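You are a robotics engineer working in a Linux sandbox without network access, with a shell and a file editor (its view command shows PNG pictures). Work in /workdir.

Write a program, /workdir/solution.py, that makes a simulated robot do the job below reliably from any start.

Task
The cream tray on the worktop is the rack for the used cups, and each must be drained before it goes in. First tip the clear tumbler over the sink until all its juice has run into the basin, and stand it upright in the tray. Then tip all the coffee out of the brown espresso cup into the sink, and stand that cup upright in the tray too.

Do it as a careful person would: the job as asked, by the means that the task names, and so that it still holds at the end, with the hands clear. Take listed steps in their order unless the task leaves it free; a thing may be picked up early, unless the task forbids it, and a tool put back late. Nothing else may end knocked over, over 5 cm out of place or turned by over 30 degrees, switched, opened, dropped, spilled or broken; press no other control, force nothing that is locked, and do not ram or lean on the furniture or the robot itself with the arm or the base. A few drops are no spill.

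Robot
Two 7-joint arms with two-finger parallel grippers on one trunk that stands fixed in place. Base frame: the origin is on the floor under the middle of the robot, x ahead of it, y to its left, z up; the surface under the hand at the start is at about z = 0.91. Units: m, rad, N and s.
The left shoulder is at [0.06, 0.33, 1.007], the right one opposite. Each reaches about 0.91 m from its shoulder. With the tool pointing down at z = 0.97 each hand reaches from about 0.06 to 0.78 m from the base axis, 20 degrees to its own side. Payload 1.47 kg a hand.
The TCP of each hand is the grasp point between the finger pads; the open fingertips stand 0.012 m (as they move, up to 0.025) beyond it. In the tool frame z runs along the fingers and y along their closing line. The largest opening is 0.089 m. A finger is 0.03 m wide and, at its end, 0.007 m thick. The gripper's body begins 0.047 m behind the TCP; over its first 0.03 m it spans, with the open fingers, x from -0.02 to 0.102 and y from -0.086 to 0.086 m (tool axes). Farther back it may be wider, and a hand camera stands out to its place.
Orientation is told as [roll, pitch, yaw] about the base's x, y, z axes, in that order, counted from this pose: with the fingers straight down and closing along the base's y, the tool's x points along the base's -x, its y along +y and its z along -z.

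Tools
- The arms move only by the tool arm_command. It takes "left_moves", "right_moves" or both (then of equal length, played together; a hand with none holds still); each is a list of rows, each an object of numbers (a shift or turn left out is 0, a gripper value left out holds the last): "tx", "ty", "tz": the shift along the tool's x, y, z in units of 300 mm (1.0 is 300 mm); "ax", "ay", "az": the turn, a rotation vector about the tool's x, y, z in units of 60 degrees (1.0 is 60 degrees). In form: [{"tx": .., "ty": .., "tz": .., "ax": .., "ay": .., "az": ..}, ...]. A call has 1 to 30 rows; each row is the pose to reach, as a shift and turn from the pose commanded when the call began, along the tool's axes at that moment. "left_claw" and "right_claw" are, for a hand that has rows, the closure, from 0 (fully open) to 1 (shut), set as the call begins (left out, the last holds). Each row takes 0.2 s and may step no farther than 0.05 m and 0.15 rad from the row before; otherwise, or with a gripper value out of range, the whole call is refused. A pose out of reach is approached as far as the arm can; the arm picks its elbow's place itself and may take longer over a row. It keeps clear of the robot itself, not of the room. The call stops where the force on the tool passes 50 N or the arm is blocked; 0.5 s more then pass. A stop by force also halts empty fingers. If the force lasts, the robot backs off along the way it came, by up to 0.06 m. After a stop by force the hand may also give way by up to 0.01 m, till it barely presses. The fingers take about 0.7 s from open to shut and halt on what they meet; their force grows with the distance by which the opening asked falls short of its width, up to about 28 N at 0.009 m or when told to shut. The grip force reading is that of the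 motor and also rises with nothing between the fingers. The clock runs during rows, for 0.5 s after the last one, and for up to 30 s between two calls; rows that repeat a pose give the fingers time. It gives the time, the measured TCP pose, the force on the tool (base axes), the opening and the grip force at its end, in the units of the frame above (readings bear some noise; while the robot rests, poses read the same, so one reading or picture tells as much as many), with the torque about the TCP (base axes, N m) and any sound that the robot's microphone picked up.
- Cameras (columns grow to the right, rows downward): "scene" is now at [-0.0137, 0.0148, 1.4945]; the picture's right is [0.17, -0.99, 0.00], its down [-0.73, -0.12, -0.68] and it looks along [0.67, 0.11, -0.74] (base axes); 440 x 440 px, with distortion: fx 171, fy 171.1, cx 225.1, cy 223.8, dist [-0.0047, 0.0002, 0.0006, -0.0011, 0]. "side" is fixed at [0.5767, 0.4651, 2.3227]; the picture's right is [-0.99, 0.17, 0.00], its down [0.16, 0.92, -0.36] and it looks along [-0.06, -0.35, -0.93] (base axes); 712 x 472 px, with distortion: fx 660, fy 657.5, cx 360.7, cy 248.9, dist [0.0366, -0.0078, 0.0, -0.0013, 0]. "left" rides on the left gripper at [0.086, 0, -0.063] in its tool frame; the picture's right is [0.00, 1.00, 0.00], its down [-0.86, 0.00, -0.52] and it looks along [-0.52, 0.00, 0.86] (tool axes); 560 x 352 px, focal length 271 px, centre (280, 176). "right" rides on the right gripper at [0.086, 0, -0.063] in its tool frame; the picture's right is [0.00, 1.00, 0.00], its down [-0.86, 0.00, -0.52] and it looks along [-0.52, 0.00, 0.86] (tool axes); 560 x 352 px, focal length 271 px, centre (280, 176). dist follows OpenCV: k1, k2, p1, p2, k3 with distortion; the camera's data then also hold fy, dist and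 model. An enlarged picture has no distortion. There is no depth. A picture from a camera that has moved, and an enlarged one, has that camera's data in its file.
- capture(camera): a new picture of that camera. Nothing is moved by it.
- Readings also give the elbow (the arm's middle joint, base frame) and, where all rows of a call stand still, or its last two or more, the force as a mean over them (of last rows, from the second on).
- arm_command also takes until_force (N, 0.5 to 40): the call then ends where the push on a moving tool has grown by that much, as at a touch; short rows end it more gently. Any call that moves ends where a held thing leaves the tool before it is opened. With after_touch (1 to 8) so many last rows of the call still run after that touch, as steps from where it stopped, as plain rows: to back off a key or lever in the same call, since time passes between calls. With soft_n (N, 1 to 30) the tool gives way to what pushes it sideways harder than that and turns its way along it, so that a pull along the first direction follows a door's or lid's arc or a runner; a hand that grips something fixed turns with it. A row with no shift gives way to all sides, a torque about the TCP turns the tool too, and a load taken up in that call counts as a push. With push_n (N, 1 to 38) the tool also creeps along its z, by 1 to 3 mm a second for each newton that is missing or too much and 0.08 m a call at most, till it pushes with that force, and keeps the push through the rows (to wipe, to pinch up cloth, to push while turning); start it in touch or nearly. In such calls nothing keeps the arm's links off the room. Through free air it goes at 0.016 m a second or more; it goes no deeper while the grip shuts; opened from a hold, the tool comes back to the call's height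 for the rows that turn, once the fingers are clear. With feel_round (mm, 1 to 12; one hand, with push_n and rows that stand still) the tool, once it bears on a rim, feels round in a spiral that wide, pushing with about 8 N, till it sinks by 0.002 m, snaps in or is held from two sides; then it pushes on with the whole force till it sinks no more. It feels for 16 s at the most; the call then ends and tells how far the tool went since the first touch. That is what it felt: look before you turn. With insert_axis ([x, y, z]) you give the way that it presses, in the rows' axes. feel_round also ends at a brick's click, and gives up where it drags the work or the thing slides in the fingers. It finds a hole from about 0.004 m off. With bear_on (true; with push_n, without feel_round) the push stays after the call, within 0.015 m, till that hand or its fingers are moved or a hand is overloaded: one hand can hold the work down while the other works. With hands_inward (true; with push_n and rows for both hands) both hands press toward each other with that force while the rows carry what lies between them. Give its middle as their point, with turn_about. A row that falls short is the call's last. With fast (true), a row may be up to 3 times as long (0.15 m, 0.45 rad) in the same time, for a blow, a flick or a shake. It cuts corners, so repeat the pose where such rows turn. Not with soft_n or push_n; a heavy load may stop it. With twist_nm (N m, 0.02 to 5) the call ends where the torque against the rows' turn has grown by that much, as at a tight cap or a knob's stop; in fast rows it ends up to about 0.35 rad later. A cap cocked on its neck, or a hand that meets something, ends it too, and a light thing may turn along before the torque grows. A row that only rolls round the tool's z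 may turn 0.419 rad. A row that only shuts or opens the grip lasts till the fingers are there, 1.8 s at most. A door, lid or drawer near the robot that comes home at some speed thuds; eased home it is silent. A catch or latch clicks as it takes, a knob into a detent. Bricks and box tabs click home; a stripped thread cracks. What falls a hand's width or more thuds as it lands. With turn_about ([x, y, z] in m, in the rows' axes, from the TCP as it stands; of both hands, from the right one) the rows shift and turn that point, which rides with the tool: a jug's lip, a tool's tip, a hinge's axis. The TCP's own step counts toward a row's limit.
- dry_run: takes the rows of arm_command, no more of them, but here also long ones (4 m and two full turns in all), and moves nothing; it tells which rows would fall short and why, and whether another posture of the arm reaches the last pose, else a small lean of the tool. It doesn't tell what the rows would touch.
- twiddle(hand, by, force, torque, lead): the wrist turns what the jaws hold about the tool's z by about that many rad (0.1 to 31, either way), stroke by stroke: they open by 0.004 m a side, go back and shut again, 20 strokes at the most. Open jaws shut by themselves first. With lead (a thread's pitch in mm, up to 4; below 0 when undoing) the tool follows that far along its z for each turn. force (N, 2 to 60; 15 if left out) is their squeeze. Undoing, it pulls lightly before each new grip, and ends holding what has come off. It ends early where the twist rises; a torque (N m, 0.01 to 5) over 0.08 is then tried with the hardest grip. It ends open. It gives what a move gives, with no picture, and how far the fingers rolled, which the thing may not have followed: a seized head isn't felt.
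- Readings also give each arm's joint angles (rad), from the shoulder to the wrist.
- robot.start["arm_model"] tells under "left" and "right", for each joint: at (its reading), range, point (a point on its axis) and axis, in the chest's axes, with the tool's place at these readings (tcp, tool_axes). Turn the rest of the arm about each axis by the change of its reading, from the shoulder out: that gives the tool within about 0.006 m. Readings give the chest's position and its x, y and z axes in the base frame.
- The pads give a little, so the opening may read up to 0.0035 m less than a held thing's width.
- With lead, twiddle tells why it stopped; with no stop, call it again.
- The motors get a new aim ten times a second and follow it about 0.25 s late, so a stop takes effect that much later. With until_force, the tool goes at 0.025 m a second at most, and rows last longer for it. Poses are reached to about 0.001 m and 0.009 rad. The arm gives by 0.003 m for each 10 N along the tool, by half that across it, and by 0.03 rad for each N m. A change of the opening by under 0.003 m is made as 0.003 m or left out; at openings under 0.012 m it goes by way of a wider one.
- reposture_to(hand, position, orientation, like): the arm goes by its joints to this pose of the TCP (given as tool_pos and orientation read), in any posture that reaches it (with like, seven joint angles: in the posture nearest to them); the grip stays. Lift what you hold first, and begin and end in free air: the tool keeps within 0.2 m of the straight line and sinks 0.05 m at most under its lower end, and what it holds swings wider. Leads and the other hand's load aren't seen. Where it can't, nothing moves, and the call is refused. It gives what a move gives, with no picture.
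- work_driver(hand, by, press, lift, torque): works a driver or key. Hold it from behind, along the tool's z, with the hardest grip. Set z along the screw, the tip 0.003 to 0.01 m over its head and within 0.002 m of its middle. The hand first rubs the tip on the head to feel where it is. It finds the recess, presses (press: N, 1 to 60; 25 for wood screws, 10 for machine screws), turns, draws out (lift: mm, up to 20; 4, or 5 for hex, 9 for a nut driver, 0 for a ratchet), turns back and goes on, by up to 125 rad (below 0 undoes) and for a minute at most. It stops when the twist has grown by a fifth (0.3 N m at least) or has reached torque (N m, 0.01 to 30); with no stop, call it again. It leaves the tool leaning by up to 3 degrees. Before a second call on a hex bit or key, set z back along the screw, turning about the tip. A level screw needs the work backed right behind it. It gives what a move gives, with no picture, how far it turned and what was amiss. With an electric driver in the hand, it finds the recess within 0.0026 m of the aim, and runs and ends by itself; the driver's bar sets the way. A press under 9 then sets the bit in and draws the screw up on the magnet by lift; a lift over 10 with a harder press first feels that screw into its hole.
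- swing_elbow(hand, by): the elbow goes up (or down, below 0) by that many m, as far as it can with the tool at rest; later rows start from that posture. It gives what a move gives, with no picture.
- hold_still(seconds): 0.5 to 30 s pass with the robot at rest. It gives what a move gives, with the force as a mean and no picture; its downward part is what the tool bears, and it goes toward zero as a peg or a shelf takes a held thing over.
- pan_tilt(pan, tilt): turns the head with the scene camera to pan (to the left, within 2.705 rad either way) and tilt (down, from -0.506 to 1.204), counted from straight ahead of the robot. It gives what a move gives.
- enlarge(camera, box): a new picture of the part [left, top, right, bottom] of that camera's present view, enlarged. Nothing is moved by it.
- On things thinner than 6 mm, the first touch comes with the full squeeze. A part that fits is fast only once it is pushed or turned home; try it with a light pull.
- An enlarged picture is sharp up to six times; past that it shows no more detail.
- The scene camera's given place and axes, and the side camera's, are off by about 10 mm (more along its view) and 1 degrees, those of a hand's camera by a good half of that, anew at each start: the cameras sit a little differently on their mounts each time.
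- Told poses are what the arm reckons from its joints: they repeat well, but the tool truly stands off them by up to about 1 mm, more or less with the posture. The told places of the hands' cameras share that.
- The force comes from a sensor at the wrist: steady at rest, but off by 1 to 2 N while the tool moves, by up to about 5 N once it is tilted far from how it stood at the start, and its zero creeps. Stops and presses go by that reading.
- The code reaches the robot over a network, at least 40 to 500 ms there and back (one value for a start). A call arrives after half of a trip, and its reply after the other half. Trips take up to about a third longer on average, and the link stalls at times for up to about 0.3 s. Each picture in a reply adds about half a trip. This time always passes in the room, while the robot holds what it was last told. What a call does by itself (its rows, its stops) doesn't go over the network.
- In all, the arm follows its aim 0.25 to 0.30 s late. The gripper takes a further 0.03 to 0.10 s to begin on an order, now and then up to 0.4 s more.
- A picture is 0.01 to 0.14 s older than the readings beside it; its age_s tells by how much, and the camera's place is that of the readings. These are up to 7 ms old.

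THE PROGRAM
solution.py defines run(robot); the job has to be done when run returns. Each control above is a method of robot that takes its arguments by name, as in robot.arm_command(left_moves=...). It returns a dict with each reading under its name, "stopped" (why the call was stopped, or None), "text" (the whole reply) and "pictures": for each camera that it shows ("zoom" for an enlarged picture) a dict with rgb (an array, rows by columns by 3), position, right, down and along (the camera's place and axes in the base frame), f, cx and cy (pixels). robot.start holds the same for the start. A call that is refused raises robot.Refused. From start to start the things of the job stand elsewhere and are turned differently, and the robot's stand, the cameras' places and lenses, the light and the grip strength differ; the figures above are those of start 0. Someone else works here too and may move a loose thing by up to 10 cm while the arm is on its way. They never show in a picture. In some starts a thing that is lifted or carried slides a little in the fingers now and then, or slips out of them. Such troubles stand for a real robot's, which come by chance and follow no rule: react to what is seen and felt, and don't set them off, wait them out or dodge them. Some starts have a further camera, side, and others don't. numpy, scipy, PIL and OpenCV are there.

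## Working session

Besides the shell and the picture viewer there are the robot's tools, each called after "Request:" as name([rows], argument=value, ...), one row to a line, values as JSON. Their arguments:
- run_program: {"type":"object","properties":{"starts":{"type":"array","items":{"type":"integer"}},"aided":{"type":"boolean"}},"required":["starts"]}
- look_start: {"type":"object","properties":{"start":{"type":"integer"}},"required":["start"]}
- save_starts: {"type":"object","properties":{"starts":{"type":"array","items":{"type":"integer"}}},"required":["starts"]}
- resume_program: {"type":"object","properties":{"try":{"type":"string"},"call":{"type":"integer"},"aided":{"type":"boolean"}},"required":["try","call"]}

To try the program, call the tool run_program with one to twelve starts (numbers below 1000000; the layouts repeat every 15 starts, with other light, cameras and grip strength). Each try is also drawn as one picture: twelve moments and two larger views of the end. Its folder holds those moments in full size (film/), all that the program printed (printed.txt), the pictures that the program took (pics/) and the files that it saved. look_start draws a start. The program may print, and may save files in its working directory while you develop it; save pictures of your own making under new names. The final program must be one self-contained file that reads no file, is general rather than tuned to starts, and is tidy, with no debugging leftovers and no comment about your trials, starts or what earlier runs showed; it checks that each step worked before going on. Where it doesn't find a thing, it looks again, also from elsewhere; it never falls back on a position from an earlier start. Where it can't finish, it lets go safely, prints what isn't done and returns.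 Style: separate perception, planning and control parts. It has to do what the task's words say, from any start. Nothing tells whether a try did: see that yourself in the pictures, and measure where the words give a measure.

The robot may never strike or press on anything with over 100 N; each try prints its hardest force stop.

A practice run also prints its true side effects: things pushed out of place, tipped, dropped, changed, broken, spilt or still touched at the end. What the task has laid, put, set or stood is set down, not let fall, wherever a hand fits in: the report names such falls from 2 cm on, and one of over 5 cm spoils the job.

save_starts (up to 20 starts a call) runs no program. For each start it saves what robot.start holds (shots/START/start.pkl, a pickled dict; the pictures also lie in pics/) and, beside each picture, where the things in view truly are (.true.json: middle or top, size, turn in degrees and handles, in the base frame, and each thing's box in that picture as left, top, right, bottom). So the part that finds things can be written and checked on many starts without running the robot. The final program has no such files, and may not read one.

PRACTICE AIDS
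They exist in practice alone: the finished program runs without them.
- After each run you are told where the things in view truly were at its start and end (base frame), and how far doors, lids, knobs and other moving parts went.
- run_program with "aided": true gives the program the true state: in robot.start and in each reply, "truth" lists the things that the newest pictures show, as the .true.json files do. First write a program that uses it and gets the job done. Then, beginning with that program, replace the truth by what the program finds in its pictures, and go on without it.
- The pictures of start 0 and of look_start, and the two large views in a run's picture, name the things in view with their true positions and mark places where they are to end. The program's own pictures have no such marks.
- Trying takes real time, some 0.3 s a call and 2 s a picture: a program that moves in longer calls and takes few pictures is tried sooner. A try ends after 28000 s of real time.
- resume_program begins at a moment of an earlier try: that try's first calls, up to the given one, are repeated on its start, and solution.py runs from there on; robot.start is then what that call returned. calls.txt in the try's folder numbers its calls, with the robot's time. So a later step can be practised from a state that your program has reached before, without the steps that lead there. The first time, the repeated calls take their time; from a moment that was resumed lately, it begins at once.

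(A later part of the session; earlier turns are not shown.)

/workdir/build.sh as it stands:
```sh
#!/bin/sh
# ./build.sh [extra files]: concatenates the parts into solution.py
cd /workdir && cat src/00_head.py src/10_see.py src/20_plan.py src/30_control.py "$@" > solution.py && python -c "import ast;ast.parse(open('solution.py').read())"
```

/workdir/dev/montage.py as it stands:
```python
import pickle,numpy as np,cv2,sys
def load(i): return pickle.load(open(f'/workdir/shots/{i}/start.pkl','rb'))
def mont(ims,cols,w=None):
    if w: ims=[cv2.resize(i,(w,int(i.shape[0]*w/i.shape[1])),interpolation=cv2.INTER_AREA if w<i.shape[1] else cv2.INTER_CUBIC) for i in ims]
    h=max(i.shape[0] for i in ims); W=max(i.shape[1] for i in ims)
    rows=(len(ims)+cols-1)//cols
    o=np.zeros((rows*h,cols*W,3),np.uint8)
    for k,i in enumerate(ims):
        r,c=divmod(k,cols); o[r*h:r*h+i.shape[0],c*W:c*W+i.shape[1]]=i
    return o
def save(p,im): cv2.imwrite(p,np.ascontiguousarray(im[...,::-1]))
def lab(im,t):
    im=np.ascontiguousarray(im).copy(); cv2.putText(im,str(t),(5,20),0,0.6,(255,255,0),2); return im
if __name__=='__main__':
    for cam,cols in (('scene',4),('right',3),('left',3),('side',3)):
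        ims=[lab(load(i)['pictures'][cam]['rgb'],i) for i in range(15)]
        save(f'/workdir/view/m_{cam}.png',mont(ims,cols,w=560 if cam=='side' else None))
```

```bash
cd /workdir && cat src/30_control.py
```

```text
# ======================================================================================
# Control
# ======================================================================================

# Where the left hand looks for the sink from; at the first place it is out of the way.
LEFT_LOOKOUTS = np.array([[0.27, 0.52, 1.27], [0.36, 0.40, 1.33], [0.36, 0.25, 1.33]])
# Where the right hand looks over the worktop from: x, y, z, heading and pitch (degrees).
LOOKOUTS = np.array([[0.33, -0.22, 1.26, 0, 35], [0.50, -0.22, 1.21, 0, 46], [0.36, -0.02, 1.26, 15, 38],
                     [0.34, -0.42, 1.26, -10, 35], [0.50, -0.06, 1.23, 10, 46], [0.27, -0.15, 1.28, 0, 25]])
HOME = Pose(LOOKOUTS[0, :3], leaning(*deg(LOOKOUTS[0, 3:])))
HOME_POSTURE = np.array([0.4, -0.89, 0.1, 2.1, -0.2, 1.38, 0.48])   # elbow up, and every joint far from its limits
MOST_ROWS = 30
ATTEMPTS = 14
LEG = 0.1                   # a carried vessel is looked at after each such stretch


class Setback(Exception):
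    """A step did not work, but may on a new attempt."""


class Impasse(Exception):
    """The job cannot go on."""


class Hand:
    """One arm with its gripper and camera."""

    def __init__(self, robot, side):
        self.robot, self.side, self.readings = robot, side, robot.start
        chest = Pose(np.array(robot.start["chest position"]), np.array(robot.start["chest axes"]).T)
        self.chain = Chain(robot.start["arm_model"][side], chest)
        self.mount, self.finger_pictures = None, [robot.start["pictures"][side]]

    @property
    def pose(self):
        axes = Rotation.from_euler("xyz", self.readings[f"{self.side}_orientation"]).as_matrix() @ TOOL_AT_REST
        return Pose(np.array(self.readings[f"{self.side}_tool_pos"]), axes)

    @property
    def joints(self):
        return np.array(self.readings[f"{self.side}_joint angles"])

    @property
    def gap(self):
        return self.readings[f"{self.side}_finger_gap"]

    def call(self, tool, **arguments):
        try:
            return tool(**arguments)
        except self.robot.Refused as refusal:
            raise Setback(f"the robot refused a call ({refusal})") from None

    def view(self):
        """A new picture. The first ones also serve to find how the camera sits on its mount."""
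        picture = self.call(self.robot.capture, camera=self.side)["pictures"][self.side]
        if self.mount is None and self.gap > OPEN_GAP - 0.002:
            self.finger_pictures.append(picture)
            self.mount = find_mount(self.finger_pictures)
        return View(picture, self.mount or NOMINAL_MOUNT)

    def moves(self, poses):
        start = self.pose
        rows = [np.r_[start.to_tool(pose.p) / 0.3, turn_vector(start.R.T @ pose.R) / deg(60)] for pose in poses]
        return {f"{self.side}_moves": [dict(zip(("tx", "ty", "tz", "ax", "ay", "az"), row.tolist())) for row in rows]}

    def can_reach(self, path):
        every = -(-len(path) // MOST_ROWS)
        return "every row is in reach" in self.call(self.robot.dry_run, **self.moves(path[::-every][::-1]))["text"]

    def play(self, poses, **options):
        """Runs one row for each pose; returns why the robot stopped, if it did."""
        for first in range(0, len(poses), MOST_ROWS):
            rows = poses[first:first + MOST_ROWS]
            self.readings = self.call(self.robot.arm_command, **self.moves(rows), **options)
            if self.readings["stopped"]:
                return self.readings["stopped"]
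            if not self.is_near(rows[-1], 0.01, 0.06):
                raise Setback(f"the {self.side} hand fell short")
        return None

    def move(self, path, step=0.04, swing=0.12, **options):
        stopped = self.play(self.chain.rows(self.joints, [self.pose] + path, step, swing), **options)
        if stopped:
            raise Setback(f"the {self.side} hand was stopped ({stopped})")

    def reposture(self, pose, joints):
        orientation = Rotation.from_matrix(pose.R @ TOOL_AT_REST.T).as_euler("xyz")
        self.readings = self.call(self.robot.reposture_to, hand=self.side, position=pose.p.tolist(),
                                  orientation=orientation.tolist(), like=joints.tolist())

    def is_near(self, pose, distance, angle):
        return np.linalg.norm(pose.p - self.pose.p) < distance and angle_between(pose, self.pose) < angle

    def wait(self, seconds):
        self.play([self.pose] * round(seconds / 0.2))

    def grip(self, closure):
        self.play([self.pose] * 4, **{f"{self.side}_claw": closure})


class Job:
    """Runs the steps of the job, and checks each before it goes on."""

    def __init__(self, robot):
        self.left, self.hand = Hand(robot, "left"), Hand(robot, "right")
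        self.scene, self.drained = Scene(), set()
        self.held = self.held_at_first = None

    # ---- Looking

    def take_in(self, view):
        """Brings the scene up to date; returns the standing vessels that the picture shows."""
        view = view.beyond_hand(self.hand.gap, self.held)
        update_tray(view, self.scene)
        standing = [vessel for vessel in (TUMBLER, CUP, WHITE_CUP) if self.held is None or vessel is not self.held.vessel]
        return {vessel for vessel in standing if update_vessel(view, self.scene, vessel)}

    def find_sink(self):
        """The left hand looks for the sink, and ends out of the way."""
        for place in LEFT_LOOKOUTS:
            self.left.move([Pose(place, TOOL_AT_REST)])
            self.scene.basin = find_basin(self.left.view().beyond_hand(self.left.gap))
            if self.scene.basin is not None:
                break
        if place[1] != LEFT_LOOKOUTS[0, 1]:
            self.left.move([Pose(LEFT_LOOKOUTS[0], TOOL_AT_REST)])
        if self.scene.basin is None:
            raise Impasse("the sink was not found")

    def go_to_lookout(self, x, y, z, heading, pitch):
        if self.held is None:
            axes, balls = leaning(deg(heading), deg(pitch)), hand_balls(OPEN_GAP)
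        else:
            axes, balls = hanging(-self.held.axis, deg(heading)), loaded_balls(self.held)
        path = self.planner().way_to(Pose(np.array([x, y, z]), axes), balls, obstacles(self.scene))
        if path is not None:
            self.hand.move(path)
        return path is not None

    def regroup(self):
        """Takes the empty hand home, and unwinds the arm there."""
        if not self.hand.is_near(HOME, 0.01, np.inf):
            with suppress(Setback):
                self.hand.move(self.planner().retreat(HOME))
        if self.hand.pose.p[2] < HOME.p[2] - 0.1:
            raise Setback("the hand did not get clear")
        if np.abs(self.hand.joints - HOME_POSTURE).max() > 0.3:
            self.hand.reposture(HOME, HOME_POSTURE)

    def survey(self, wanted, least=1):
        """Looks from one place after another until the tray and the wanted vessels have shown."""
        missing = set(wanted)
        nearest_first = sorted(LOOKOUTS[:2], key=lambda lookout: np.linalg.norm(lookout[:2] - self.hand.pose.p[:2]))
        for count, lookout in enumerate([*nearest_first, *LOOKOUTS[2:]], 1):
            if self.go_to_lookout(*lookout):
                view = self.hand.view()
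                missing -= self.take_in(view)
                update_clutter(view.beyond_hand(self.hand.gap, self.held), self.scene)
                if count >= least and not missing and not self.scene.tray_in_doubt:
                    return
        raise Impasse(f"the {missing.pop().name} was not found standing" if missing else "the tray was not found")

    def check_hold(self):
        """Makes sure that the vessel is still in the hand, and notes how it sits there."""
        view = self.hand.view()
        fit = fit_held(view, self.held)
        if not self.grips(self.held.vessel) or fit.support < 0.6:
            raise Setback(f"the {self.held.vessel.name} slipped")
        if np.linalg.norm(fit.params - self.held.rim) > 0.006:
            self.held = replace(self.held, rim=fit.params)
            self.scene.changes += 1
        self.take_in(view)
        return view

    def grips(self, vessel):
        return -0.01 < self.hand.gap - 2 * vessel.rim_radius < 0.005

    def has_slid(self):
        slide = self.held.rim - self.held_at_first.rim
        rise = slide @ self.held.axis
        return rise < -0.008 or np.linalg.norm(slide - rise * self.held.axis) > 0.012

    def foot(self):
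        return self.hand.pose.to_base(self.held.foot)

    # ---- Moving

    def planner(self):
        return Planner(self.hand.chain, self.scene, self.hand.pose, self.hand.joints)

    def choose(self, plans):
        """The first plan that the robot itself also finds within reach."""
        for path, sequel in islice(plans, 6):
            if self.hand.can_reach(path + sequel):
                return path, sequel
        raise Setback("no way was found")

    def carry(self, propose):
        """Carries the vessel stretch by stretch along a plan, and plans anew when something has changed."""
        for _ in range(ATTEMPTS):
            path, sequel = self.choose(propose(self.planner(), self.held))
            changes = self.scene.changes
            for leg in legs([self.hand.pose] + path, LEG):
                if self.has_slid() and not self.scene.in_tray(self.foot()):
                    raise Setback(f"the {self.held.vessel.name} slid in the fingers")
                self.hand.move(leg, step=0.016, swing=0.08)
                self.check_hold()
                if self.scene.tray_in_doubt:
                    self.survey([])
                    break
                if self.scene.changes != changes:
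                    break
            else:
                return sequel
        raise Setback("things kept changing")

    def approach(self, vessel):
        """Brings the open hand just before a vessel, as seen from there; returns the way onto it."""
        shown = False
        for _ in range(6):
            if vessel not in self.scene.vessels:
                self.survey([vessel])
            path, stroke = self.choose(self.planner().grasps(self.scene.vessels[vessel]))
            if shown and self.hand.is_near(path[-1], 0.02, 0.3):
                return path + stroke
            self.hand.move(path)
            shown = vessel in self.take_in(self.hand.view())
            if not shown:
                self.survey([vessel])
        raise Setback(f"the {vessel.name} did not stay in place")

    def take(self, vessel):
        path = self.approach(vessel)
        try:
            self.hand.move(path, step=0.005, swing=0.05, until_force=5)
            held = Held.taken(self.scene.vessels[vessel], self.hand.pose)
            fit = fit_held(self.hand.view(), held)
            if fit.support < 0.6 or np.linalg.norm(fit.params - held.rim) > 0.009:
                raise Setback(f"the {vessel.name} was not between the fingers")
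            self.hand.grip(1.0)
            if not self.grips(vessel):
                raise Setback(f"the fingers did not close on the {vessel.name}")
        except Setback:
            self.hand.grip(0.0)
            self.hand.move([backed_off(path[-1])], step=0.02)
            raise
        del self.scene.vessels[vessel]
        self.held = self.held_at_first = replace(held, rim=held.rim * [1, 0, 1])
        self.hand.move([self.hand.pose.moved(CARRY_LIFT * EZ)], step=0.01)
        self.check_hold()

    def tip(self, poses):
        """Tips the vessel out, lets it run dry, and rights it again."""
        try:
            self.hand.move(poses[1:], step=0.02, swing=0.08)
            self.hand.wait(1.2)
        finally:
            reached = np.argmin([angle_between(pose, self.hand.pose) for pose in poses])
            self.hand.move(poses[reached::-1])

    def drain(self):
        for _ in range(3):
            self.tip(self.carry(Planner.pours))
            if not holds_liquid(self.check_hold(), self.held):
                self.drained.add(self.held.vessel)
                return
        raise Setback(f"the {self.held.vessel.name} still holds liquid")

    def lower(self):
        """Lowers the vessel until it touches; tells whether it then stands on what should be under it."""
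        start, floor = self.hand.pose, self.scene.floor(self.foot())
        height = max(self.foot()[2] - floor, 0.0)
        near = max(height - 0.015, 0.0)
        drops = np.r_[np.arange(0.005, near, 0.005), np.arange(near + 0.002, height + 0.014, 0.002)]
        touched = self.hand.play([start.moved(-drop * EZ) for drop in drops], until_force=3)
        self.check_hold()
        if touched and self.foot()[2] - floor < 0.012:
            return True
        self.hand.move([start], step=0.016)
        return False

    def release(self):
        held, pose = self.held, self.hand.pose
        handle = bearing(pose.R @ held.handle) if held.vessel.has_handle else None
        foot = at_height(self.foot(), self.scene.floor(self.foot()))
        self.hand.grip(0.0)
        self.scene.vessels[held.vessel], self.held = Standing(held.vessel, foot, handle), None
        self.hand.move([backed_off(self.hand.pose)], step=0.02)
        self.take_in(self.hand.view())

    def stand_in_tray(self):
        for _ in range(3):
            self.carry(Planner.placings)
            if self.lower():
                return self.release()
        raise Setback(f"the {self.held.vessel.name} did not come to rest in the tray")

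    def free_hand(self):
        """Stands what the hand holds on the worktop; a hand that has lost its vessel rises and opens."""
        for _ in range(3):
            if self.held is None:
                return
            if self.hand.gap < 0.01:
                self.held = None
                self.hand.move([self.hand.pose.moved(0.1 * EZ)], step=0.02)
                return self.hand.grip(0.0)
            try:
                path, _ = self.choose(self.planner().rests(self.held))
                if np.linalg.norm(path[-1].p[:2] - self.hand.pose.p[:2]) > 0.005:
                    self.hand.move(path, step=0.016, swing=0.08)
                if self.lower():
                    return self.release()
            except Setback as setback:
                print(f"While setting down: {setback}.")
        raise Impasse(f"the {self.held.vessel.name} could not be set down")

    # ---- The job

    def is_racked(self, vessel):
        thing = self.scene.vessels.get(vessel)
        return thing is not None and self.scene.tray is not None and self.scene.tray.margin(thing.foot[:2]) > 0.02

    def left_to_do(self):
        return [vessel for vessel in (TUMBLER, CUP) if vessel not in self.drained or not self.is_racked(vessel)]

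    def do(self):
        self.find_sink()
        self.hand.move([HOME._replace(R=TOOL_AT_REST)])
        for _ in range(ATTEMPTS):
            try:
                self.free_hand()
                self.regroup()
                self.survey([TUMBLER, CUP], least=2)
                if not self.left_to_do():
                    return
                self.take(self.left_to_do()[0])
                if self.held.vessel not in self.drained:
                    self.drain()
                self.stand_in_tray()
            except Setback as setback:
                print(f"Trying again: {setback}.")
        raise Impasse("too many attempts failed")

    def give_up(self, reason):
        print(f"Stopped: {reason}.")
        try:
            self.free_hand()
            self.regroup()
        except (Setback, Impasse) as trouble:
            print(f"The hand is not clear: {trouble}.")
        for vessel in self.left_to_do():
            print(f"Not done: the {vessel.name} is not {'in the tray' if vessel in self.drained else 'drained'}.")


def run(robot):
    job = Job(robot)
    try:
        job.do()
    except (Setback, Impasse) as reason:
        job.give_up(reason)
```

```bash
cd /workdir && cat src/10_see.py
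```

```text
# ======================================================================================
# Perception
# ======================================================================================

NOMINAL_MOUNT = Pose(np.array([0.086, 0.0, -0.063]), turn(deg(-31.14) * EY) @ turn(deg(90) * EZ))
# Edges of an open finger's silhouette, in the tool's frame: from, to, outward.
FINGER_EDGES = np.array([
    [(0.011, 0.0445, 0.012), (-0.011, 0.0445, 0.012), (0, 0, 1)],
    [(-0.015, 0.0445, 0.008), (-0.015, 0.0445, -0.025), (-1, 0, 0)],
    [(0.015, 0.0515, 0.011), (0.015, 0.0515, -0.002), (0, 1, 0)],
    [(0.015, 0.048, 0.012), (0.015, 0.0505, 0.012), (0, 0, 1)]])
FLANGE = np.array([[-0.23, -0.268], [0.28, 0.268]])     # the sink's outer edge, from the middle of the basin
SEARCHED = np.array([[0.2, -0.9], [1.1, 0.8]])          # the part of the worktop that is looked at
KETTLE_RADIUS = 0.088
MOVED = 0.012                                           # a thing seen farther than this from its place has moved
# The middle line of a cup's handle: out from its axis, and up from its foot.
HANDLE_LINE = np.array([(0.036, 0.047), (0.040, 0.046), (0.044, 0.043), (0.047, 0.037), (0.046, 0.030), (0.042, 0.023)])


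class Outline(NamedTuple):
    """Points on the edges of a model, with the edge's direction and the way out at each."""
    points: np.ndarray
    along: np.ndarray
    outward: np.ndarray

    def placed(self, pose):
        return Outline(pose.to_base(self.points), self.along @ pose.R.T, self.outward @ pose.R.T)

    def only(self, chosen):
        return Outline(*(part[chosen] for part in self))


def straight_outline(edges, spacing):
    """The outline of (from, to, outward) edges."""
    rows = [(point, unit(end - start), outward) for start, end, outward in edges
            for point in np.linspace(start, end, 2 + int(np.linalg.norm(end - start) / spacing))]
    return Outline(*np.array(rows).transpose(1, 0, 2))


def ring_outline(radius, axis=EZ, count=72):
    spokes = circle(np.zeros(3), axis, 1.0, round_angles(count))
    return Outline(radius * spokes, np.cross(axis, spokes), spokes)


def box_outline(low, high, corner, spacing):
    """The outline of a level rectangle, without its rounded corners."""
    (x0, y0), (x1, y1) = low, high
    edges = [[(x, y0 + corner, 0), (x, y1 - corner, 0), way * EX] for x, way in ((x0, -1), (x1, 1))]
    edges += [[(x0 + corner, y, 0), (x1 - corner, y, 0), way * EY] for y, way in ((y0, -1), (y1, 1))]
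    return straight_outline(np.array(edges), spacing)


def sample(image, pixels):
    """The image's values at (column, row) places."""
    places = np.moveaxis(pixels[..., ::-1] - 0.5, -1, 0)
    return ndimage.map_coordinates(image, places, order=1, mode="nearest")


class View:
    """A picture of a hand's camera, with the camera's true place and the pixels that show the room."""

    def __init__(self, picture, mount):
        told = Pose(np.array(picture["position"]), np.column_stack([picture[k] for k in ("right", "down", "along")]))
        self.tool = told.then(NOMINAL_MOUNT.inverse())
        self.camera = self.tool.then(mount)
        self.focal, self.centre = picture["f"], np.array([picture["cx"], picture["cy"]])
        self.rgb = np.asarray(picture["rgb"])

        rgb = cv2.GaussianBlur(self.rgb.astype(np.float32), (0, 0), 0.7)
        grey = rgb.mean(axis=2)
        low, high = np.percentile(grey, [50, 85])
        red, green, blue = np.moveaxis(rgb / np.median(rgb[(grey >= low) & (grey <= high)], axis=0), 2, 0)
        self.bright = (red + green + blue) / 3
        self.red = red - green
        self.warm = np.log((red + 0.03) / (green + 0.03))
        self.green = np.log((green + 0.05) / (np.maximum(red, blue) + 0.05))
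        # Shade is yellower than full light; the second term takes that out.
        self.cream = np.log(((red + green) / 2 + 0.08) / (blue + 0.08)) + 0.3 * np.log(np.clip(self.bright, 0.4, 1.1))

        self.free = np.zeros(grey.shape, np.uint8)
        self.free[3:-3, 3:-3] = 1

    def beyond_hand(self, gap, held=None):
        """The same view without the pixels that the fingers and what they hold cover."""
        tip = fingertip(gap)
        pad = list(product((-0.016, 0.016), (gap / 2 - 0.0005, gap / 2 + 0.012), (tip + 0.001, -0.05)))
        link = list(product((-0.016, 0.016), (gap / 2, gap / 2 + 0.045), (tip - 0.036, -0.05)))
        parts = [np.array(corners) * [1, side, 1] for corners in (pad, link) for side in (-1, 1)]
        if held is not None:
            parts.append(held.outline(0.003))
        return self.without([self.tool.to_base(part) for part in parts])

    def without(self, bodies):
        """The same view without the pixels that some bodies cover, each given by points on it."""
        view = copy(self)
        for points in bodies:
            view.free = view.free * ~self.cover(points)
        return view

    def project(self, points):
        ahead = self.camera.to_tool(points)
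        return self.centre + self.focal * ahead[..., :2] / np.maximum(ahead[..., 2:], 0.01)

    def on_level(self, pixels, z):
        """Where (x, y) the rays through some pixels meet a level plane below the camera."""
        rays = np.column_stack([(pixels - self.centre) / self.focal, np.ones(len(pixels))]) @ self.camera.R.T
        return self.camera.p[:2] + rays[:, :2] * (self.camera.p[2] - z) / np.maximum(-rays[:, 2:], 0.1)

    def cover(self, points):
        """The pixels within the convex outline of some points."""
        mask = np.zeros(self.free.shape, np.uint8)
        cv2.fillConvexPoly(mask, cv2.convexHull(np.clip(self.project(points), -5000, 5000).astype(np.int32)), 1)
        return mask > 0

    def trace(self, outline):
        """An outline's pixels and its outward normals in the picture."""
        pixels = self.project(outline.points)
        along = self.project(outline.points + 1e-4 * outline.along) - pixels
        outward = self.project(outline.points + 1e-4 * outline.outward) - pixels
        normals = along[..., ::-1] * [1, -1] / (np.linalg.norm(along, axis=-1, keepdims=True) + 1e-9)
        return pixels, normals * np.sign(np.sum(normals * outward, axis=-1, keepdims=True))


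def dark_inside(inner, _, outer):
    return outer - inner


def light_inside(inner, _, outer):
    return inner - outer


def dark_line(inner, on, outer):
    return np.minimum(inner, outer) - on


def pale_rim(inner, on, outer):
    return np.minimum(on - inner, on - outer + 0.12)


class Look(NamedTuple):
    """How an outline shows: in which image, by what contrast across it, and how faintly at the least."""
    image: np.ndarray
    contrast: callable
    faintest: float
    width: float = 0.0      # of the outline itself


class Fit(NamedTuple):
    params: np.ndarray
    seen: float             # the part of the outline that is in view
    support: float          # the part of that which lies on an edge of the picture

    def holds(self, seen=0.5, support=0.7):
        return self.seen >= seen and self.support >= support


def contrasts(view, look, outline, offsets):
    """An outline's pixels, normals and visibility, and its contrast when shifted outward by each offset."""
    pixels, normals = view.trace(outline)
    depth = np.maximum(view.camera.to_tool(outline.points)[:, 2], 0.01)
    span = np.maximum(1.5, look.width * view.focal / depth)[:, None]
    probes = [pixels[:, None] + (offsets + side * span)[..., None] * normals[:, None] for side in (-1, 0, 1)]
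    seen = np.all([sample(view.free, pixels + side * span * normals) > 0 for side in (-1, 1)], axis=0)
    return pixels, normals, seen, look.contrast(*(sample(look.image, probe) for probe in probes))


def fit_outline(view, look, model, start, spread, reach):
    """Moves a model (parameters -> outline) onto the edges of a picture, searching ever less far."""
    params = start = np.array(start, float)
    depth = np.median(view.camera.to_tool(model(start).points)[:, 2])
    for farthest in np.geomspace(np.clip(reach * view.focal / max(depth, 0.05), 2, 40), 2, 4):
        offsets = np.linspace(-farthest, farthest, 41)
        pixels, normals, seen, strength = contrasts(view, look, model(params), offsets)
        found = seen & (strength.max(axis=1) > look.faintest)
        edges = pixels + offsets[strength.argmax(axis=1), None] * normals

        def misses(guess):
            off = np.sum((view.project(model(guess).points) - edges) * normals, axis=1)
            return np.r_[off[found], (guess - start) / spread]

        params = least_squares(misses, params, loss="soft_l1", f_scale=0.5, x_scale=spread, max_nfev=15).x
    _, _, seen, strength = contrasts(view, look, model(params), np.array([-1.0, 0.0, 1.0]))
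    return Fit(params, seen.mean(), np.sum(seen & (strength.max(axis=1) > look.faintest)) / max(seen.sum(), 1))


def best_shift(view, look, outline, shifts):
    """Of many shifts of an outline, the one with the most contrast."""
    many = Outline((outline.points + shifts[:, None]).reshape(-1, 3),
                   *(np.tile(part, (len(shifts), 1)) for part in outline[1:]))
    _, _, seen, strength = contrasts(view, look, many, np.zeros(1))
    scores = seen * np.clip(strength[:, 0], -look.faintest, 3 * look.faintest)
    return shifts[scores.reshape(len(shifts), -1).sum(axis=1).argmax()]


def lattice(*axes):
    return np.stack(np.meshgrid(*axes), axis=-1).reshape(-1, len(axes))


def search(view, look, outlines, z, slack=1, count=3):
    """The places (x, y, index of the outline) at which level outlines at one height match a picture best."""
    rows, columns = view.free.shape
    corners = view.on_level(lattice([0, columns], [0, rows]), z)
    low, high = np.clip([corners.min(axis=0), corners.max(axis=0)], *SEARCHED)
    cell = 1.5 * (view.camera.p[2] - z) / view.focal
    if np.any(high - low < 4 * cell):
        return []
    xs, ys = np.meshgrid(*map(np.arange, low, high, (cell, cell)), indexing="ij")
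    pixels = view.project(np.dstack([xs, ys, np.full(xs.shape, z)]))
    image, free = sample(look.image, pixels), ndimage.minimum_filter(sample(view.free, pixels), 3)

    # The contrast across an edge at every place, for each of a few directions of that edge.
    span, border = max(1.2, look.width / cell), int(max(abs(o.points).max() for o in outlines) / cell) + 1
    across = []
    for angle in round_angles(16):
        inner, outer = (ndimage.shift(image, side * span * level(angle)[:2], order=1, mode="nearest") for side in (1, -1))
        strength = np.clip(look.contrast(inner, image, outer), 0, 2 * look.faintest) * free
        across.append(np.pad(ndimage.maximum_filter(strength, 2 * slack + 1), border))

    scores = np.zeros((len(outlines), *xs.shape), np.float32)
    for score, outline in zip(scores, outlines):
        for (i, j), outward in zip(np.round(outline.points[:, :2] / cell).astype(int) + border, outline.outward):
            score += across[round(bearing(outward) * 8 / np.pi) % 16][i:i + xs.shape[0], j:j + xs.shape[1]]
    best, places = ndimage.gaussian_filter(scores.max(axis=0), slack), []
    for _ in range(count):
        i, j = np.unravel_index(best.argmax(), best.shape)
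        places.append((xs[i, j], ys[i, j], scores[:, i, j].argmax()))
        best[np.hypot(xs - xs[i, j], ys - ys[i, j]) < 0.02] = -1
    return places


def find_mount(pictures):
    """Where a hand's camera truly sits, from the open fingers in its pictures; None if they are not made out."""
    view = View(dict(pictures[0], rgb=np.max([picture["rgb"] for picture in pictures], axis=0)), NOMINAL_MOUNT)
    look = Look(view.bright, dark_inside, 0.12)
    fingers = straight_outline(np.vstack([FINGER_EDGES, FINGER_EDGES * [1, -1, 1]]), 0.002)

    def true_mount(error):
        return NOMINAL_MOUNT.then(Pose(error[:3], turn(error[3:])))

    def model(error):
        return fingers.placed(view.camera.then(true_mount(error).inverse()))

    steps = np.arange(-0.014, 0.0141, 0.001)
    shifts = lattice(steps, steps, 1.5 * steps[::2]) @ view.camera.R.T
    shift = best_shift(view, look._replace(width=0.001), model(np.zeros(6)), shifts)
    fit = fit_outline(view, look, model, np.r_[-shift @ view.camera.R, 0, 0, 0], np.repeat([0.01, 0.004], 3), 0.002)
    return true_mount(fit.params) if fit.support > 0.7 else None


def level_pose(x, y, z, yaw=0.0):
    return Pose(np.array([x, y, z]), turn(yaw * EZ))


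def ring_values(view, image, centre, axis, radii):
    """An image's values on some rings about an axis, as far as they are in view."""
    pixels = view.project(np.vstack([circle(centre, axis, radius, round_angles(36)) for radius in radii]))
    return sample(image, pixels)[sample(view.free, pixels) > 0]


def find_basin(view):
    """The basin's opening, from the sink's dark flange; None if that is not made out."""
    look, flange = Look(view.bright, dark_inside, 0.1), box_outline(*FLANGE, 0.02, 0.02)
    yaws = deg(np.arange(-20, 21, 2))
    x, y, index = search(view, look, [flange.placed(level_pose(0, 0, 0, yaw)) for yaw in yaws], WORKTOP)[0]
    fit = fit_outline(view, look, lambda at: flange.placed(level_pose(*at)),
                      [x, y, WORKTOP, yaws[index]], [0.02, 0.02, 0.003, 0.05], 0.012)
    return Rectangle(fit.params[:2], fit.params[3], BASIN_HALF) if fit.holds(seen=0.65, support=0.75) else None


def tray_look(view):
    return Look(view.cream, light_inside, 0.05, 0.003)


def tray_top(spacing):
    return box_outline(0.001 - TRAY_HALF, TRAY_HALF - 0.001, 0.012, spacing)


def fit_tray(view, x, y, yaw):
    """A fit of the cream tray's silhouette: x, y and z of its top, and its yaw."""
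    top, start = tray_top(0.01), (x, y, WORKTOP + TRAY_HEIGHT, yaw)
    placed = top.placed(level_pose(*start))
    wall_shows = np.sum((view.camera.p - placed.points) * placed.outward, axis=1) > 0.02
    silhouette = top._replace(points=top.points - np.outer(wall_shows, (TRAY_HEIGHT - 0.004) * EZ))
    return fit_outline(view, tray_look(view), lambda at: silhouette.placed(level_pose(*at)),
                       start, [0.005, 0.005, 0.0005, 0.02], 0.018)


def search_tray(view):
    """The best fit of the tray anywhere in the picture, or None."""
    top, yaws = tray_top(0.02), deg(np.arange(-90, 90, 4))
    places = search(view, tray_look(view), [top.placed(level_pose(0, 0, 0, yaw)) for yaw in yaws],
                    WORKTOP + TRAY_HEIGHT, slack=2)
    fits = [fit_tray(view, x, y, yaws[index]) for x, y, index in places]
    return max((fit for fit in fits if fit.holds(seen=0.7, support=0.75)), key=lambda fit: fit.support, default=None)


def update_tray(view, scene):
    """Follows the tray from where it was, and searches for it if it is not there."""
    old, fit = scene.tray, None
    if old is not None:
        fit = fit_tray(view, *old.centre, old.yaw)
        if fit.seen < 0.15 or (fit.seen < 0.35 and fit.support >= 0.7):    # too little shows to learn from
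            return
    if fit is None or not fit.holds(seen=0.55 if scene.tray_in_doubt else 0.35, support=0.75):
        fit = search_tray(view)
    scene.tray_in_doubt = fit is None
    if fit is not None:
        scene.tray = Rectangle(fit.params[:2], fit.params[3], TRAY_HALF)
        corners = scene.tray.to_base(lattice([-1, 1], [-1, 1]) * TRAY_HALF)
        scene.changes += old is None or np.abs(old.margin(corners)).max() > MOVED


def rim_look(view, vessel):
    """How a standing vessel's rim shows, and the radius at which it does."""
    if vessel is TUMBLER:
        return Look(view.bright, dark_line, 0.07, 0.0022), 0.0376
    if vessel is CUP:
        return Look(view.bright - 2 * view.red, dark_inside, 0.2), 0.0313
    return Look(view.bright, pale_rim, 0.04, 0.003), 0.0303


def fit_rim(view, vessel, start):
    """A fit of a standing vessel's rim: its middle."""
    look, radius = rim_look(view, vessel)
    ring = ring_outline(radius)
    if vessel is CUP:   # on the near side its rim hardly stands out from its own wall
        ring = ring.only(np.sum((view.camera.p - start - ring.points) * ring.outward, axis=1) < 0.03)
    return fit_outline(view, look, lambda at: ring.placed(level_pose(*at)), start, [0.005, 0.005, 0.001], 0.004)


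def has_colour(view, vessel, rim):
    """Whether the inside of a rim has this vessel's colour."""
    bright, warm = (ring_values(view, image, rim, EZ, (0.01, 0.02, 0.026)) for image in (view.bright, view.warm))
    if vessel is CUP:
        return np.median(bright) < 0.3 and np.percentile(warm, 75) > 0.25
    return np.median(bright) > 0.27 and (vessel is TUMBLER or np.percentile(warm, 75) < 0.12)


def find_handle(view, foot):
    """The bearing of the brown cup's handle, or None where it does not show plainly."""
    shows = view.without([Standing(CUP, foot).outline(0.002)]).free
    brown = np.clip(view.warm / 0.25, 0, 1) * (view.bright < 0.6)
    angles = round_angles(120)
    pixels = view.project(foot + np.array([HANDLE_LINE @ [level(angle), EZ] for angle in angles]))
    scores = np.sum(sample(shows, pixels) * (sample(brown, pixels) - 0.4), axis=1)
    scores = ndimage.gaussian_filter1d(scores, 1, mode="wrap")
    return wrap(angles[scores.argmax()]) if scores.max() > 0.3 else None


def rim_fits(view, scene, vessel):
    """Fits of a vessel's rim: first at its last place, then at the best matches in the picture."""
    def fit_at(place):
        return fit_rim(view, vessel, at_height(place, scene.floor(place) + vessel.height))

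    if vessel in scene.vessels:
        again = fit_at(scene.vessels[vessel].foot)
        yield again
        if again.seen < 0.5 and vessel is WHITE_CUP:
            return
    look, radius = rim_look(view, vessel)
    for place in search(view, look, [ring_outline(radius, count=48)], WORKTOP + vessel.height, count=4):
        yield fit_at(np.array(place[:2]))


def update_vessel(view, scene, vessel):
    """Follows a standing vessel or finds it anew; tells whether the picture shows it."""
    if vessel is WHITE_CUP:     # its pale rim is easily mistaken for a part of the others
        view = view.without([thing.outline() for thing in scene.vessels.values() if thing.vessel is not vessel])
    for fit in rim_fits(view, scene, vessel):
        foot = at_height(fit.params, scene.floor(fit.params))
        if (fit.holds(support=0.8 if vessel is WHITE_CUP else 0.65) and has_colour(view, vessel, fit.params)
                and (scene.basin is None or scene.footing(foot[:2]) > 0)):
            old = scene.vessels.get(vessel)
            moved = old is None or np.linalg.norm(foot - old.foot) > MOVED
            handle = find_handle(view, foot) if vessel is CUP else None
            scene.vessels[vessel] = Standing(vessel, foot, old.handle if handle is None and not moved else handle)
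            scene.changes += moved
            return True
    return False


def find_kettles(view):
    """The kettle, from the near half of its black base."""
    look, ring = Look(np.minimum(view.bright, 0.45), dark_inside, 0.12), ring_outline(KETTLE_RADIUS)
    for x, y, _ in search(view, look, [ring], WORKTOP + 0.005):
        half = ring.only(ring.outward[:, :2] @ unit(view.camera.p[:2] - (x, y)) > 0.1)
        fit = fit_outline(view, look, lambda at: half.placed(level_pose(*at, WORKTOP + 0.005)),
                          (x, y), [0.02, 0.02], 0.015)
        if fit.holds(seen=0.7, support=0.6):
            return [Post(fit.params, KETTLE_RADIUS + 0.01, 0.25)]
    return []


def find_bottles(view):
    """Green things, each taken to be as big as the soap bottle."""
    green = ndimage.binary_opening((view.green > 0.2) & (view.free > 0))
    labels, count = ndimage.label(ndimage.binary_dilation(green, iterations=6))
    posts = []
    for label in range(1, count + 1):
        pixels = np.argwhere(green & (labels == label))[:, ::-1]
        if len(pixels) > 100:
            spokes = view.on_level(pixels, WORKTOP) - view.camera.p[:2]
            reach = np.linalg.norm(spokes, axis=1).min() + 0.025
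            posts.append(Post(view.camera.p[:2] + reach * unit(spokes.mean(axis=0)), 0.05, 0.18))
    return posts


def update_clutter(view, scene):
    for post in find_kettles(view) + find_bottles(view):
        if all(np.linalg.norm(post.centre - known.centre) > 0.025 for known in scene.clutter):
            scene.clutter.append(post)


def fit_held(view, held):
    """A fit of a held vessel's rim: its middle in the tool's frame."""
    if held.vessel is TUMBLER:
        look, radius = Look(np.log(view.bright + 0.1), light_inside, 0.2), 0.0363
    else:
        look, radius = Look(view.warm, light_inside, 0.12), 0.0313
    ring = ring_outline(radius, held.axis)

    def fit_from(slide):
        return fit_outline(view, look, lambda rim: ring.placed(Pose(rim, np.eye(3))).placed(view.tool),
                           held.rim + slide, [0.005, 0.002, 0.005], 0.003)

    unmoved = fit_from(0.0)
    if unmoved.support > 0.85:
        return unmoved
    slides = lattice([0.0, -0.008, 0.008], np.arange(-0.048, 0.017, 0.008)) @ [np.cross(EY, held.axis), held.axis]
    return max([unmoved, *map(fit_from, slides)], key=lambda fit: fit.support)


def holds_liquid(view, held):
    """Whether a pool covers the bottom of an upright held vessel: orange in the clear one, black in the brown one."""
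    bottom = view.tool.to_base(held.foot + 0.012 * held.axis)
    warm = np.median(ring_values(view, view.warm, bottom, EZ, (0.003, 0.007, 0.011)))
    return warm > 0.25 if held.vessel is TUMBLER else warm < 0.095
```

```bash
cd /workdir && cat dev/t9.py dev/t14.py dev/sheet.py dev/pics.py dev/ed.py; ls runs
```

```text
from planrand import *
import plantest,sys
def adv(ch,q,pose,path,step=0.016,swing=0.08):
    Q=[q]
    for g in sample_path([pose]+path,step,swing):
        for _ in range(12):
            P,pts,ax=ch.forward(q);e=np.r_[g.p-P.p,turn_vector(g.R@P.R.T)]
            if np.linalg.norm(e)<0.0005: break
            J=np.vstack([np.cross(ax,P.p-pts).T,ax.T]);d=J.T@np.linalg.solve(J@J.T+1e-4*np.eye(6),e);q=q+d*min(1,.2/np.abs(d).max())
        Q.append(q)
    return q,path[-1],np.abs(np.diff(Q,axis=0)).max()
def swung(ch,q,pose,dy):
    y0=ch.forward(q)[1][3][1]
    for _ in range(400):
        P,pts,ax=ch.forward(q);J=np.vstack([np.cross(ax,P.p-pts).T,ax.T]);n=np.linalg.svd(J)[2][-1]
        dyy=dy-pts[3][1]
        if abs(dyy)<0.002: break
        s=np.sign((ch.forward(q+1e-3*n)[1][3][1]-pts[3][1])*dyy)
        q=adv(ch,q+0.01*s*n,pose,[pose])[0]
    return q
def sim2(i,sc,ey):
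    s=load(0);ch=Chain(s['arm_model']['right'],Pose(np.array(s['chest position']),np.array(s['chest axes']).T))
    L0=Pose(np.array([.33,-.22,1.26]),leaning(0,deg(35)));L1=Pose(np.array([.5,-.22,1.21]),leaning(0,deg(46)))
    q0=adv(ch,np.array([0.415,-0.888,0.098,2.101,-0.199,1.384,0.475]),L0,[L0])[0];q0=swung(ch,q0,L0,ey)
    R=[]
    for v in (TUMBLER,CUP):
        q,pose,_=adv(ch,q0,L0,[L1],.04,.12)
        r=next(Planner(ch,sc,pose,q).grasps(sc.vessels[v]),None)
        if r is None: return 'G',R,q0
        path,(g,)=r;q,pose,_=adv(ch,q,pose,path+[g])
        held=Held.taken(sc.vessels.pop(v),g);q,pose,_=adv(ch,q,pose,[g.moved(.015*EZ)])
        r=next(Planner(ch,sc,pose,q).pours(held),None)
        if r is None: return 'P',R,q0
        path,ps=r;h=max(p.to_base(held.foot)[2] for p in path)-WORKTOP
        q,pose,a=adv(ch,q,pose,path);q,pose,b=adv(ch,q,pose,ps+ps[::-1],.02,.08)
        r=next(Planner(ch,sc,pose,q).placings(held),None)
        if r is None: return 'T',R,q0
        path,(_,p,_)=r;h=max(h,max(p.to_base(held.foot)[2] for p in path)-WORKTOP)
        q,pose,c=adv(ch,q,pose,path+[p,backed_off(p)])
        sc.vessels[v]=Standing(v,p.to_base(held.foot),bearing(p.R@held.handle) if v is CUP else None)
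        R.append((a,b,c,h))
    return '',R,q0
if __name__=='__main__':
  for ey in eval(sys.argv[1]):
    A=[];F=''
    for n in range(*eval(sys.argv[2])):
        i=n%15;sc=scene_of(truth(i))
        if n>=15: sc=shuffled(sc,np.random.default_rng(n+100))[0]
        f,R,q0=sim2(i,sc,ey);A+=R;F+=f and f'{f}{n} '
    A=np.array(A)
    print(ey,np.round(q0,2),'fail',F,'\n   med',np.round(np.median(A,0),2),'p90',np.round(np.percentile(A,90,axis=0),2),'max',np.round(A.max(0),2),'high',(A[:,3]>0.06).sum(),flush=True)
from t10 import *
import re
for d in sorted((p.split('/')[-2] for p in glob.glob(f'/workdir/runs/{sys.argv[1]}/log.pkl'))):
    L=getlog(d)
    for i,e in enumerate(L):
        if e['tag']=='drain' and e['held']:
            o=[]
            for k in (i-1,i):
                f=L[k];n='tumbler' if f['held'][0]=='tumbler' else 'cup';t=f['truth'].get(n);r=f['read']
                if t is None: o.append('-');continue
                R=Rotation.from_euler('xyz',r['right_orientation']).as_matrix()@TOOL_AT_REST
                o.append((np.array(t['centre'])-r['right_tool_pos'])@R)
                g=r['right_finger_gap'],r['right_grip_force']
                if k==i-1: g0=g
            print(d,n[:3],'pitch %.0f'%np.degrees(np.arccos(-R[2,2])),'gap',g0[0],g[0],'grip',g[1],'before',np.round(o[0]*1e3,1),'slide',np.round((o[1]-o[0])*1e3,1),{k:v for k,v in t.items() if k not in('name','centre','box','size','yaw','handles')})
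from logs import *
d=sys.argv[1];L=getlog(d);idx=eval(sys.argv[2]) if len(sys.argv)>2 else range(len(L))
sc=float(sys.argv[3]) if len(sys.argv)>3 else 0.6
ims=[lab(cv2.resize(L[i]['pic']['rgb'],None,fx=sc,fy=sc,interpolation=cv2.INTER_AREA),f"{i} {L[i]['tag'][-28:]}") for i in idx]
save('/workdir/view/sheet.png',mont(ims,int(sys.argv[4]) if len(sys.argv)>4 else int(1700/(560*sc))))
from montage import *
import glob,sys,cv2
fs=sorted(glob.glob(f'/workdir/runs/{sys.argv[1]}/pics/*_{sys.argv[2]}.png'))
fs=eval('fs'+sys.argv[3])
save('/workdir/view/sheet.png',mont([lab(cv2.imread(f)[...,::-1].copy(),f.split('/')[-1]) for f in fs],3))
def edit(p,pairs):
    p='/workdir/src/'+p;s=open(p).read()
    for a,b in pairs:
        assert s.count(a)==1,(s.count(a),a)
        s=s.replace(a,b)
    open(p,'w').write(s)
002_start0
003_start0
005_start0
006_start1
006_start2
006_start5
007_start0
007_start1
007_start2
008_start10
008_start11
008_start12
008_start13
008_start14
008_start3
008_start4
008_start5
008_start6
008_start7
008_start8
008_start9
009_start10
009_start12
010_start0
010_start1
010_start12
010_start13
010_start2
010_start3
011_start15
011_start18
011_start19
011_start20
011_start21
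011_start24
012_start24
013_start24
014_start24
015_start24
```

```bash
cd /workdir/dev && time python t9.py "[-0.40]" "(0,50)"; cd .. && ./build.sh dev/probe.py && echo built
```

```text
-0.4 [ 0.4  -0.89  0.1   2.1  -0.2   1.38  0.48] fail  
   med [0.07 0.12 0.08 0.06] p90 [0.11 0.16 0.19 0.06] max [0.21 0.34 0.41 0.1 ] high 6
built
real	1m26.381s
user	1m22.912s
sys	0m3.607s
```

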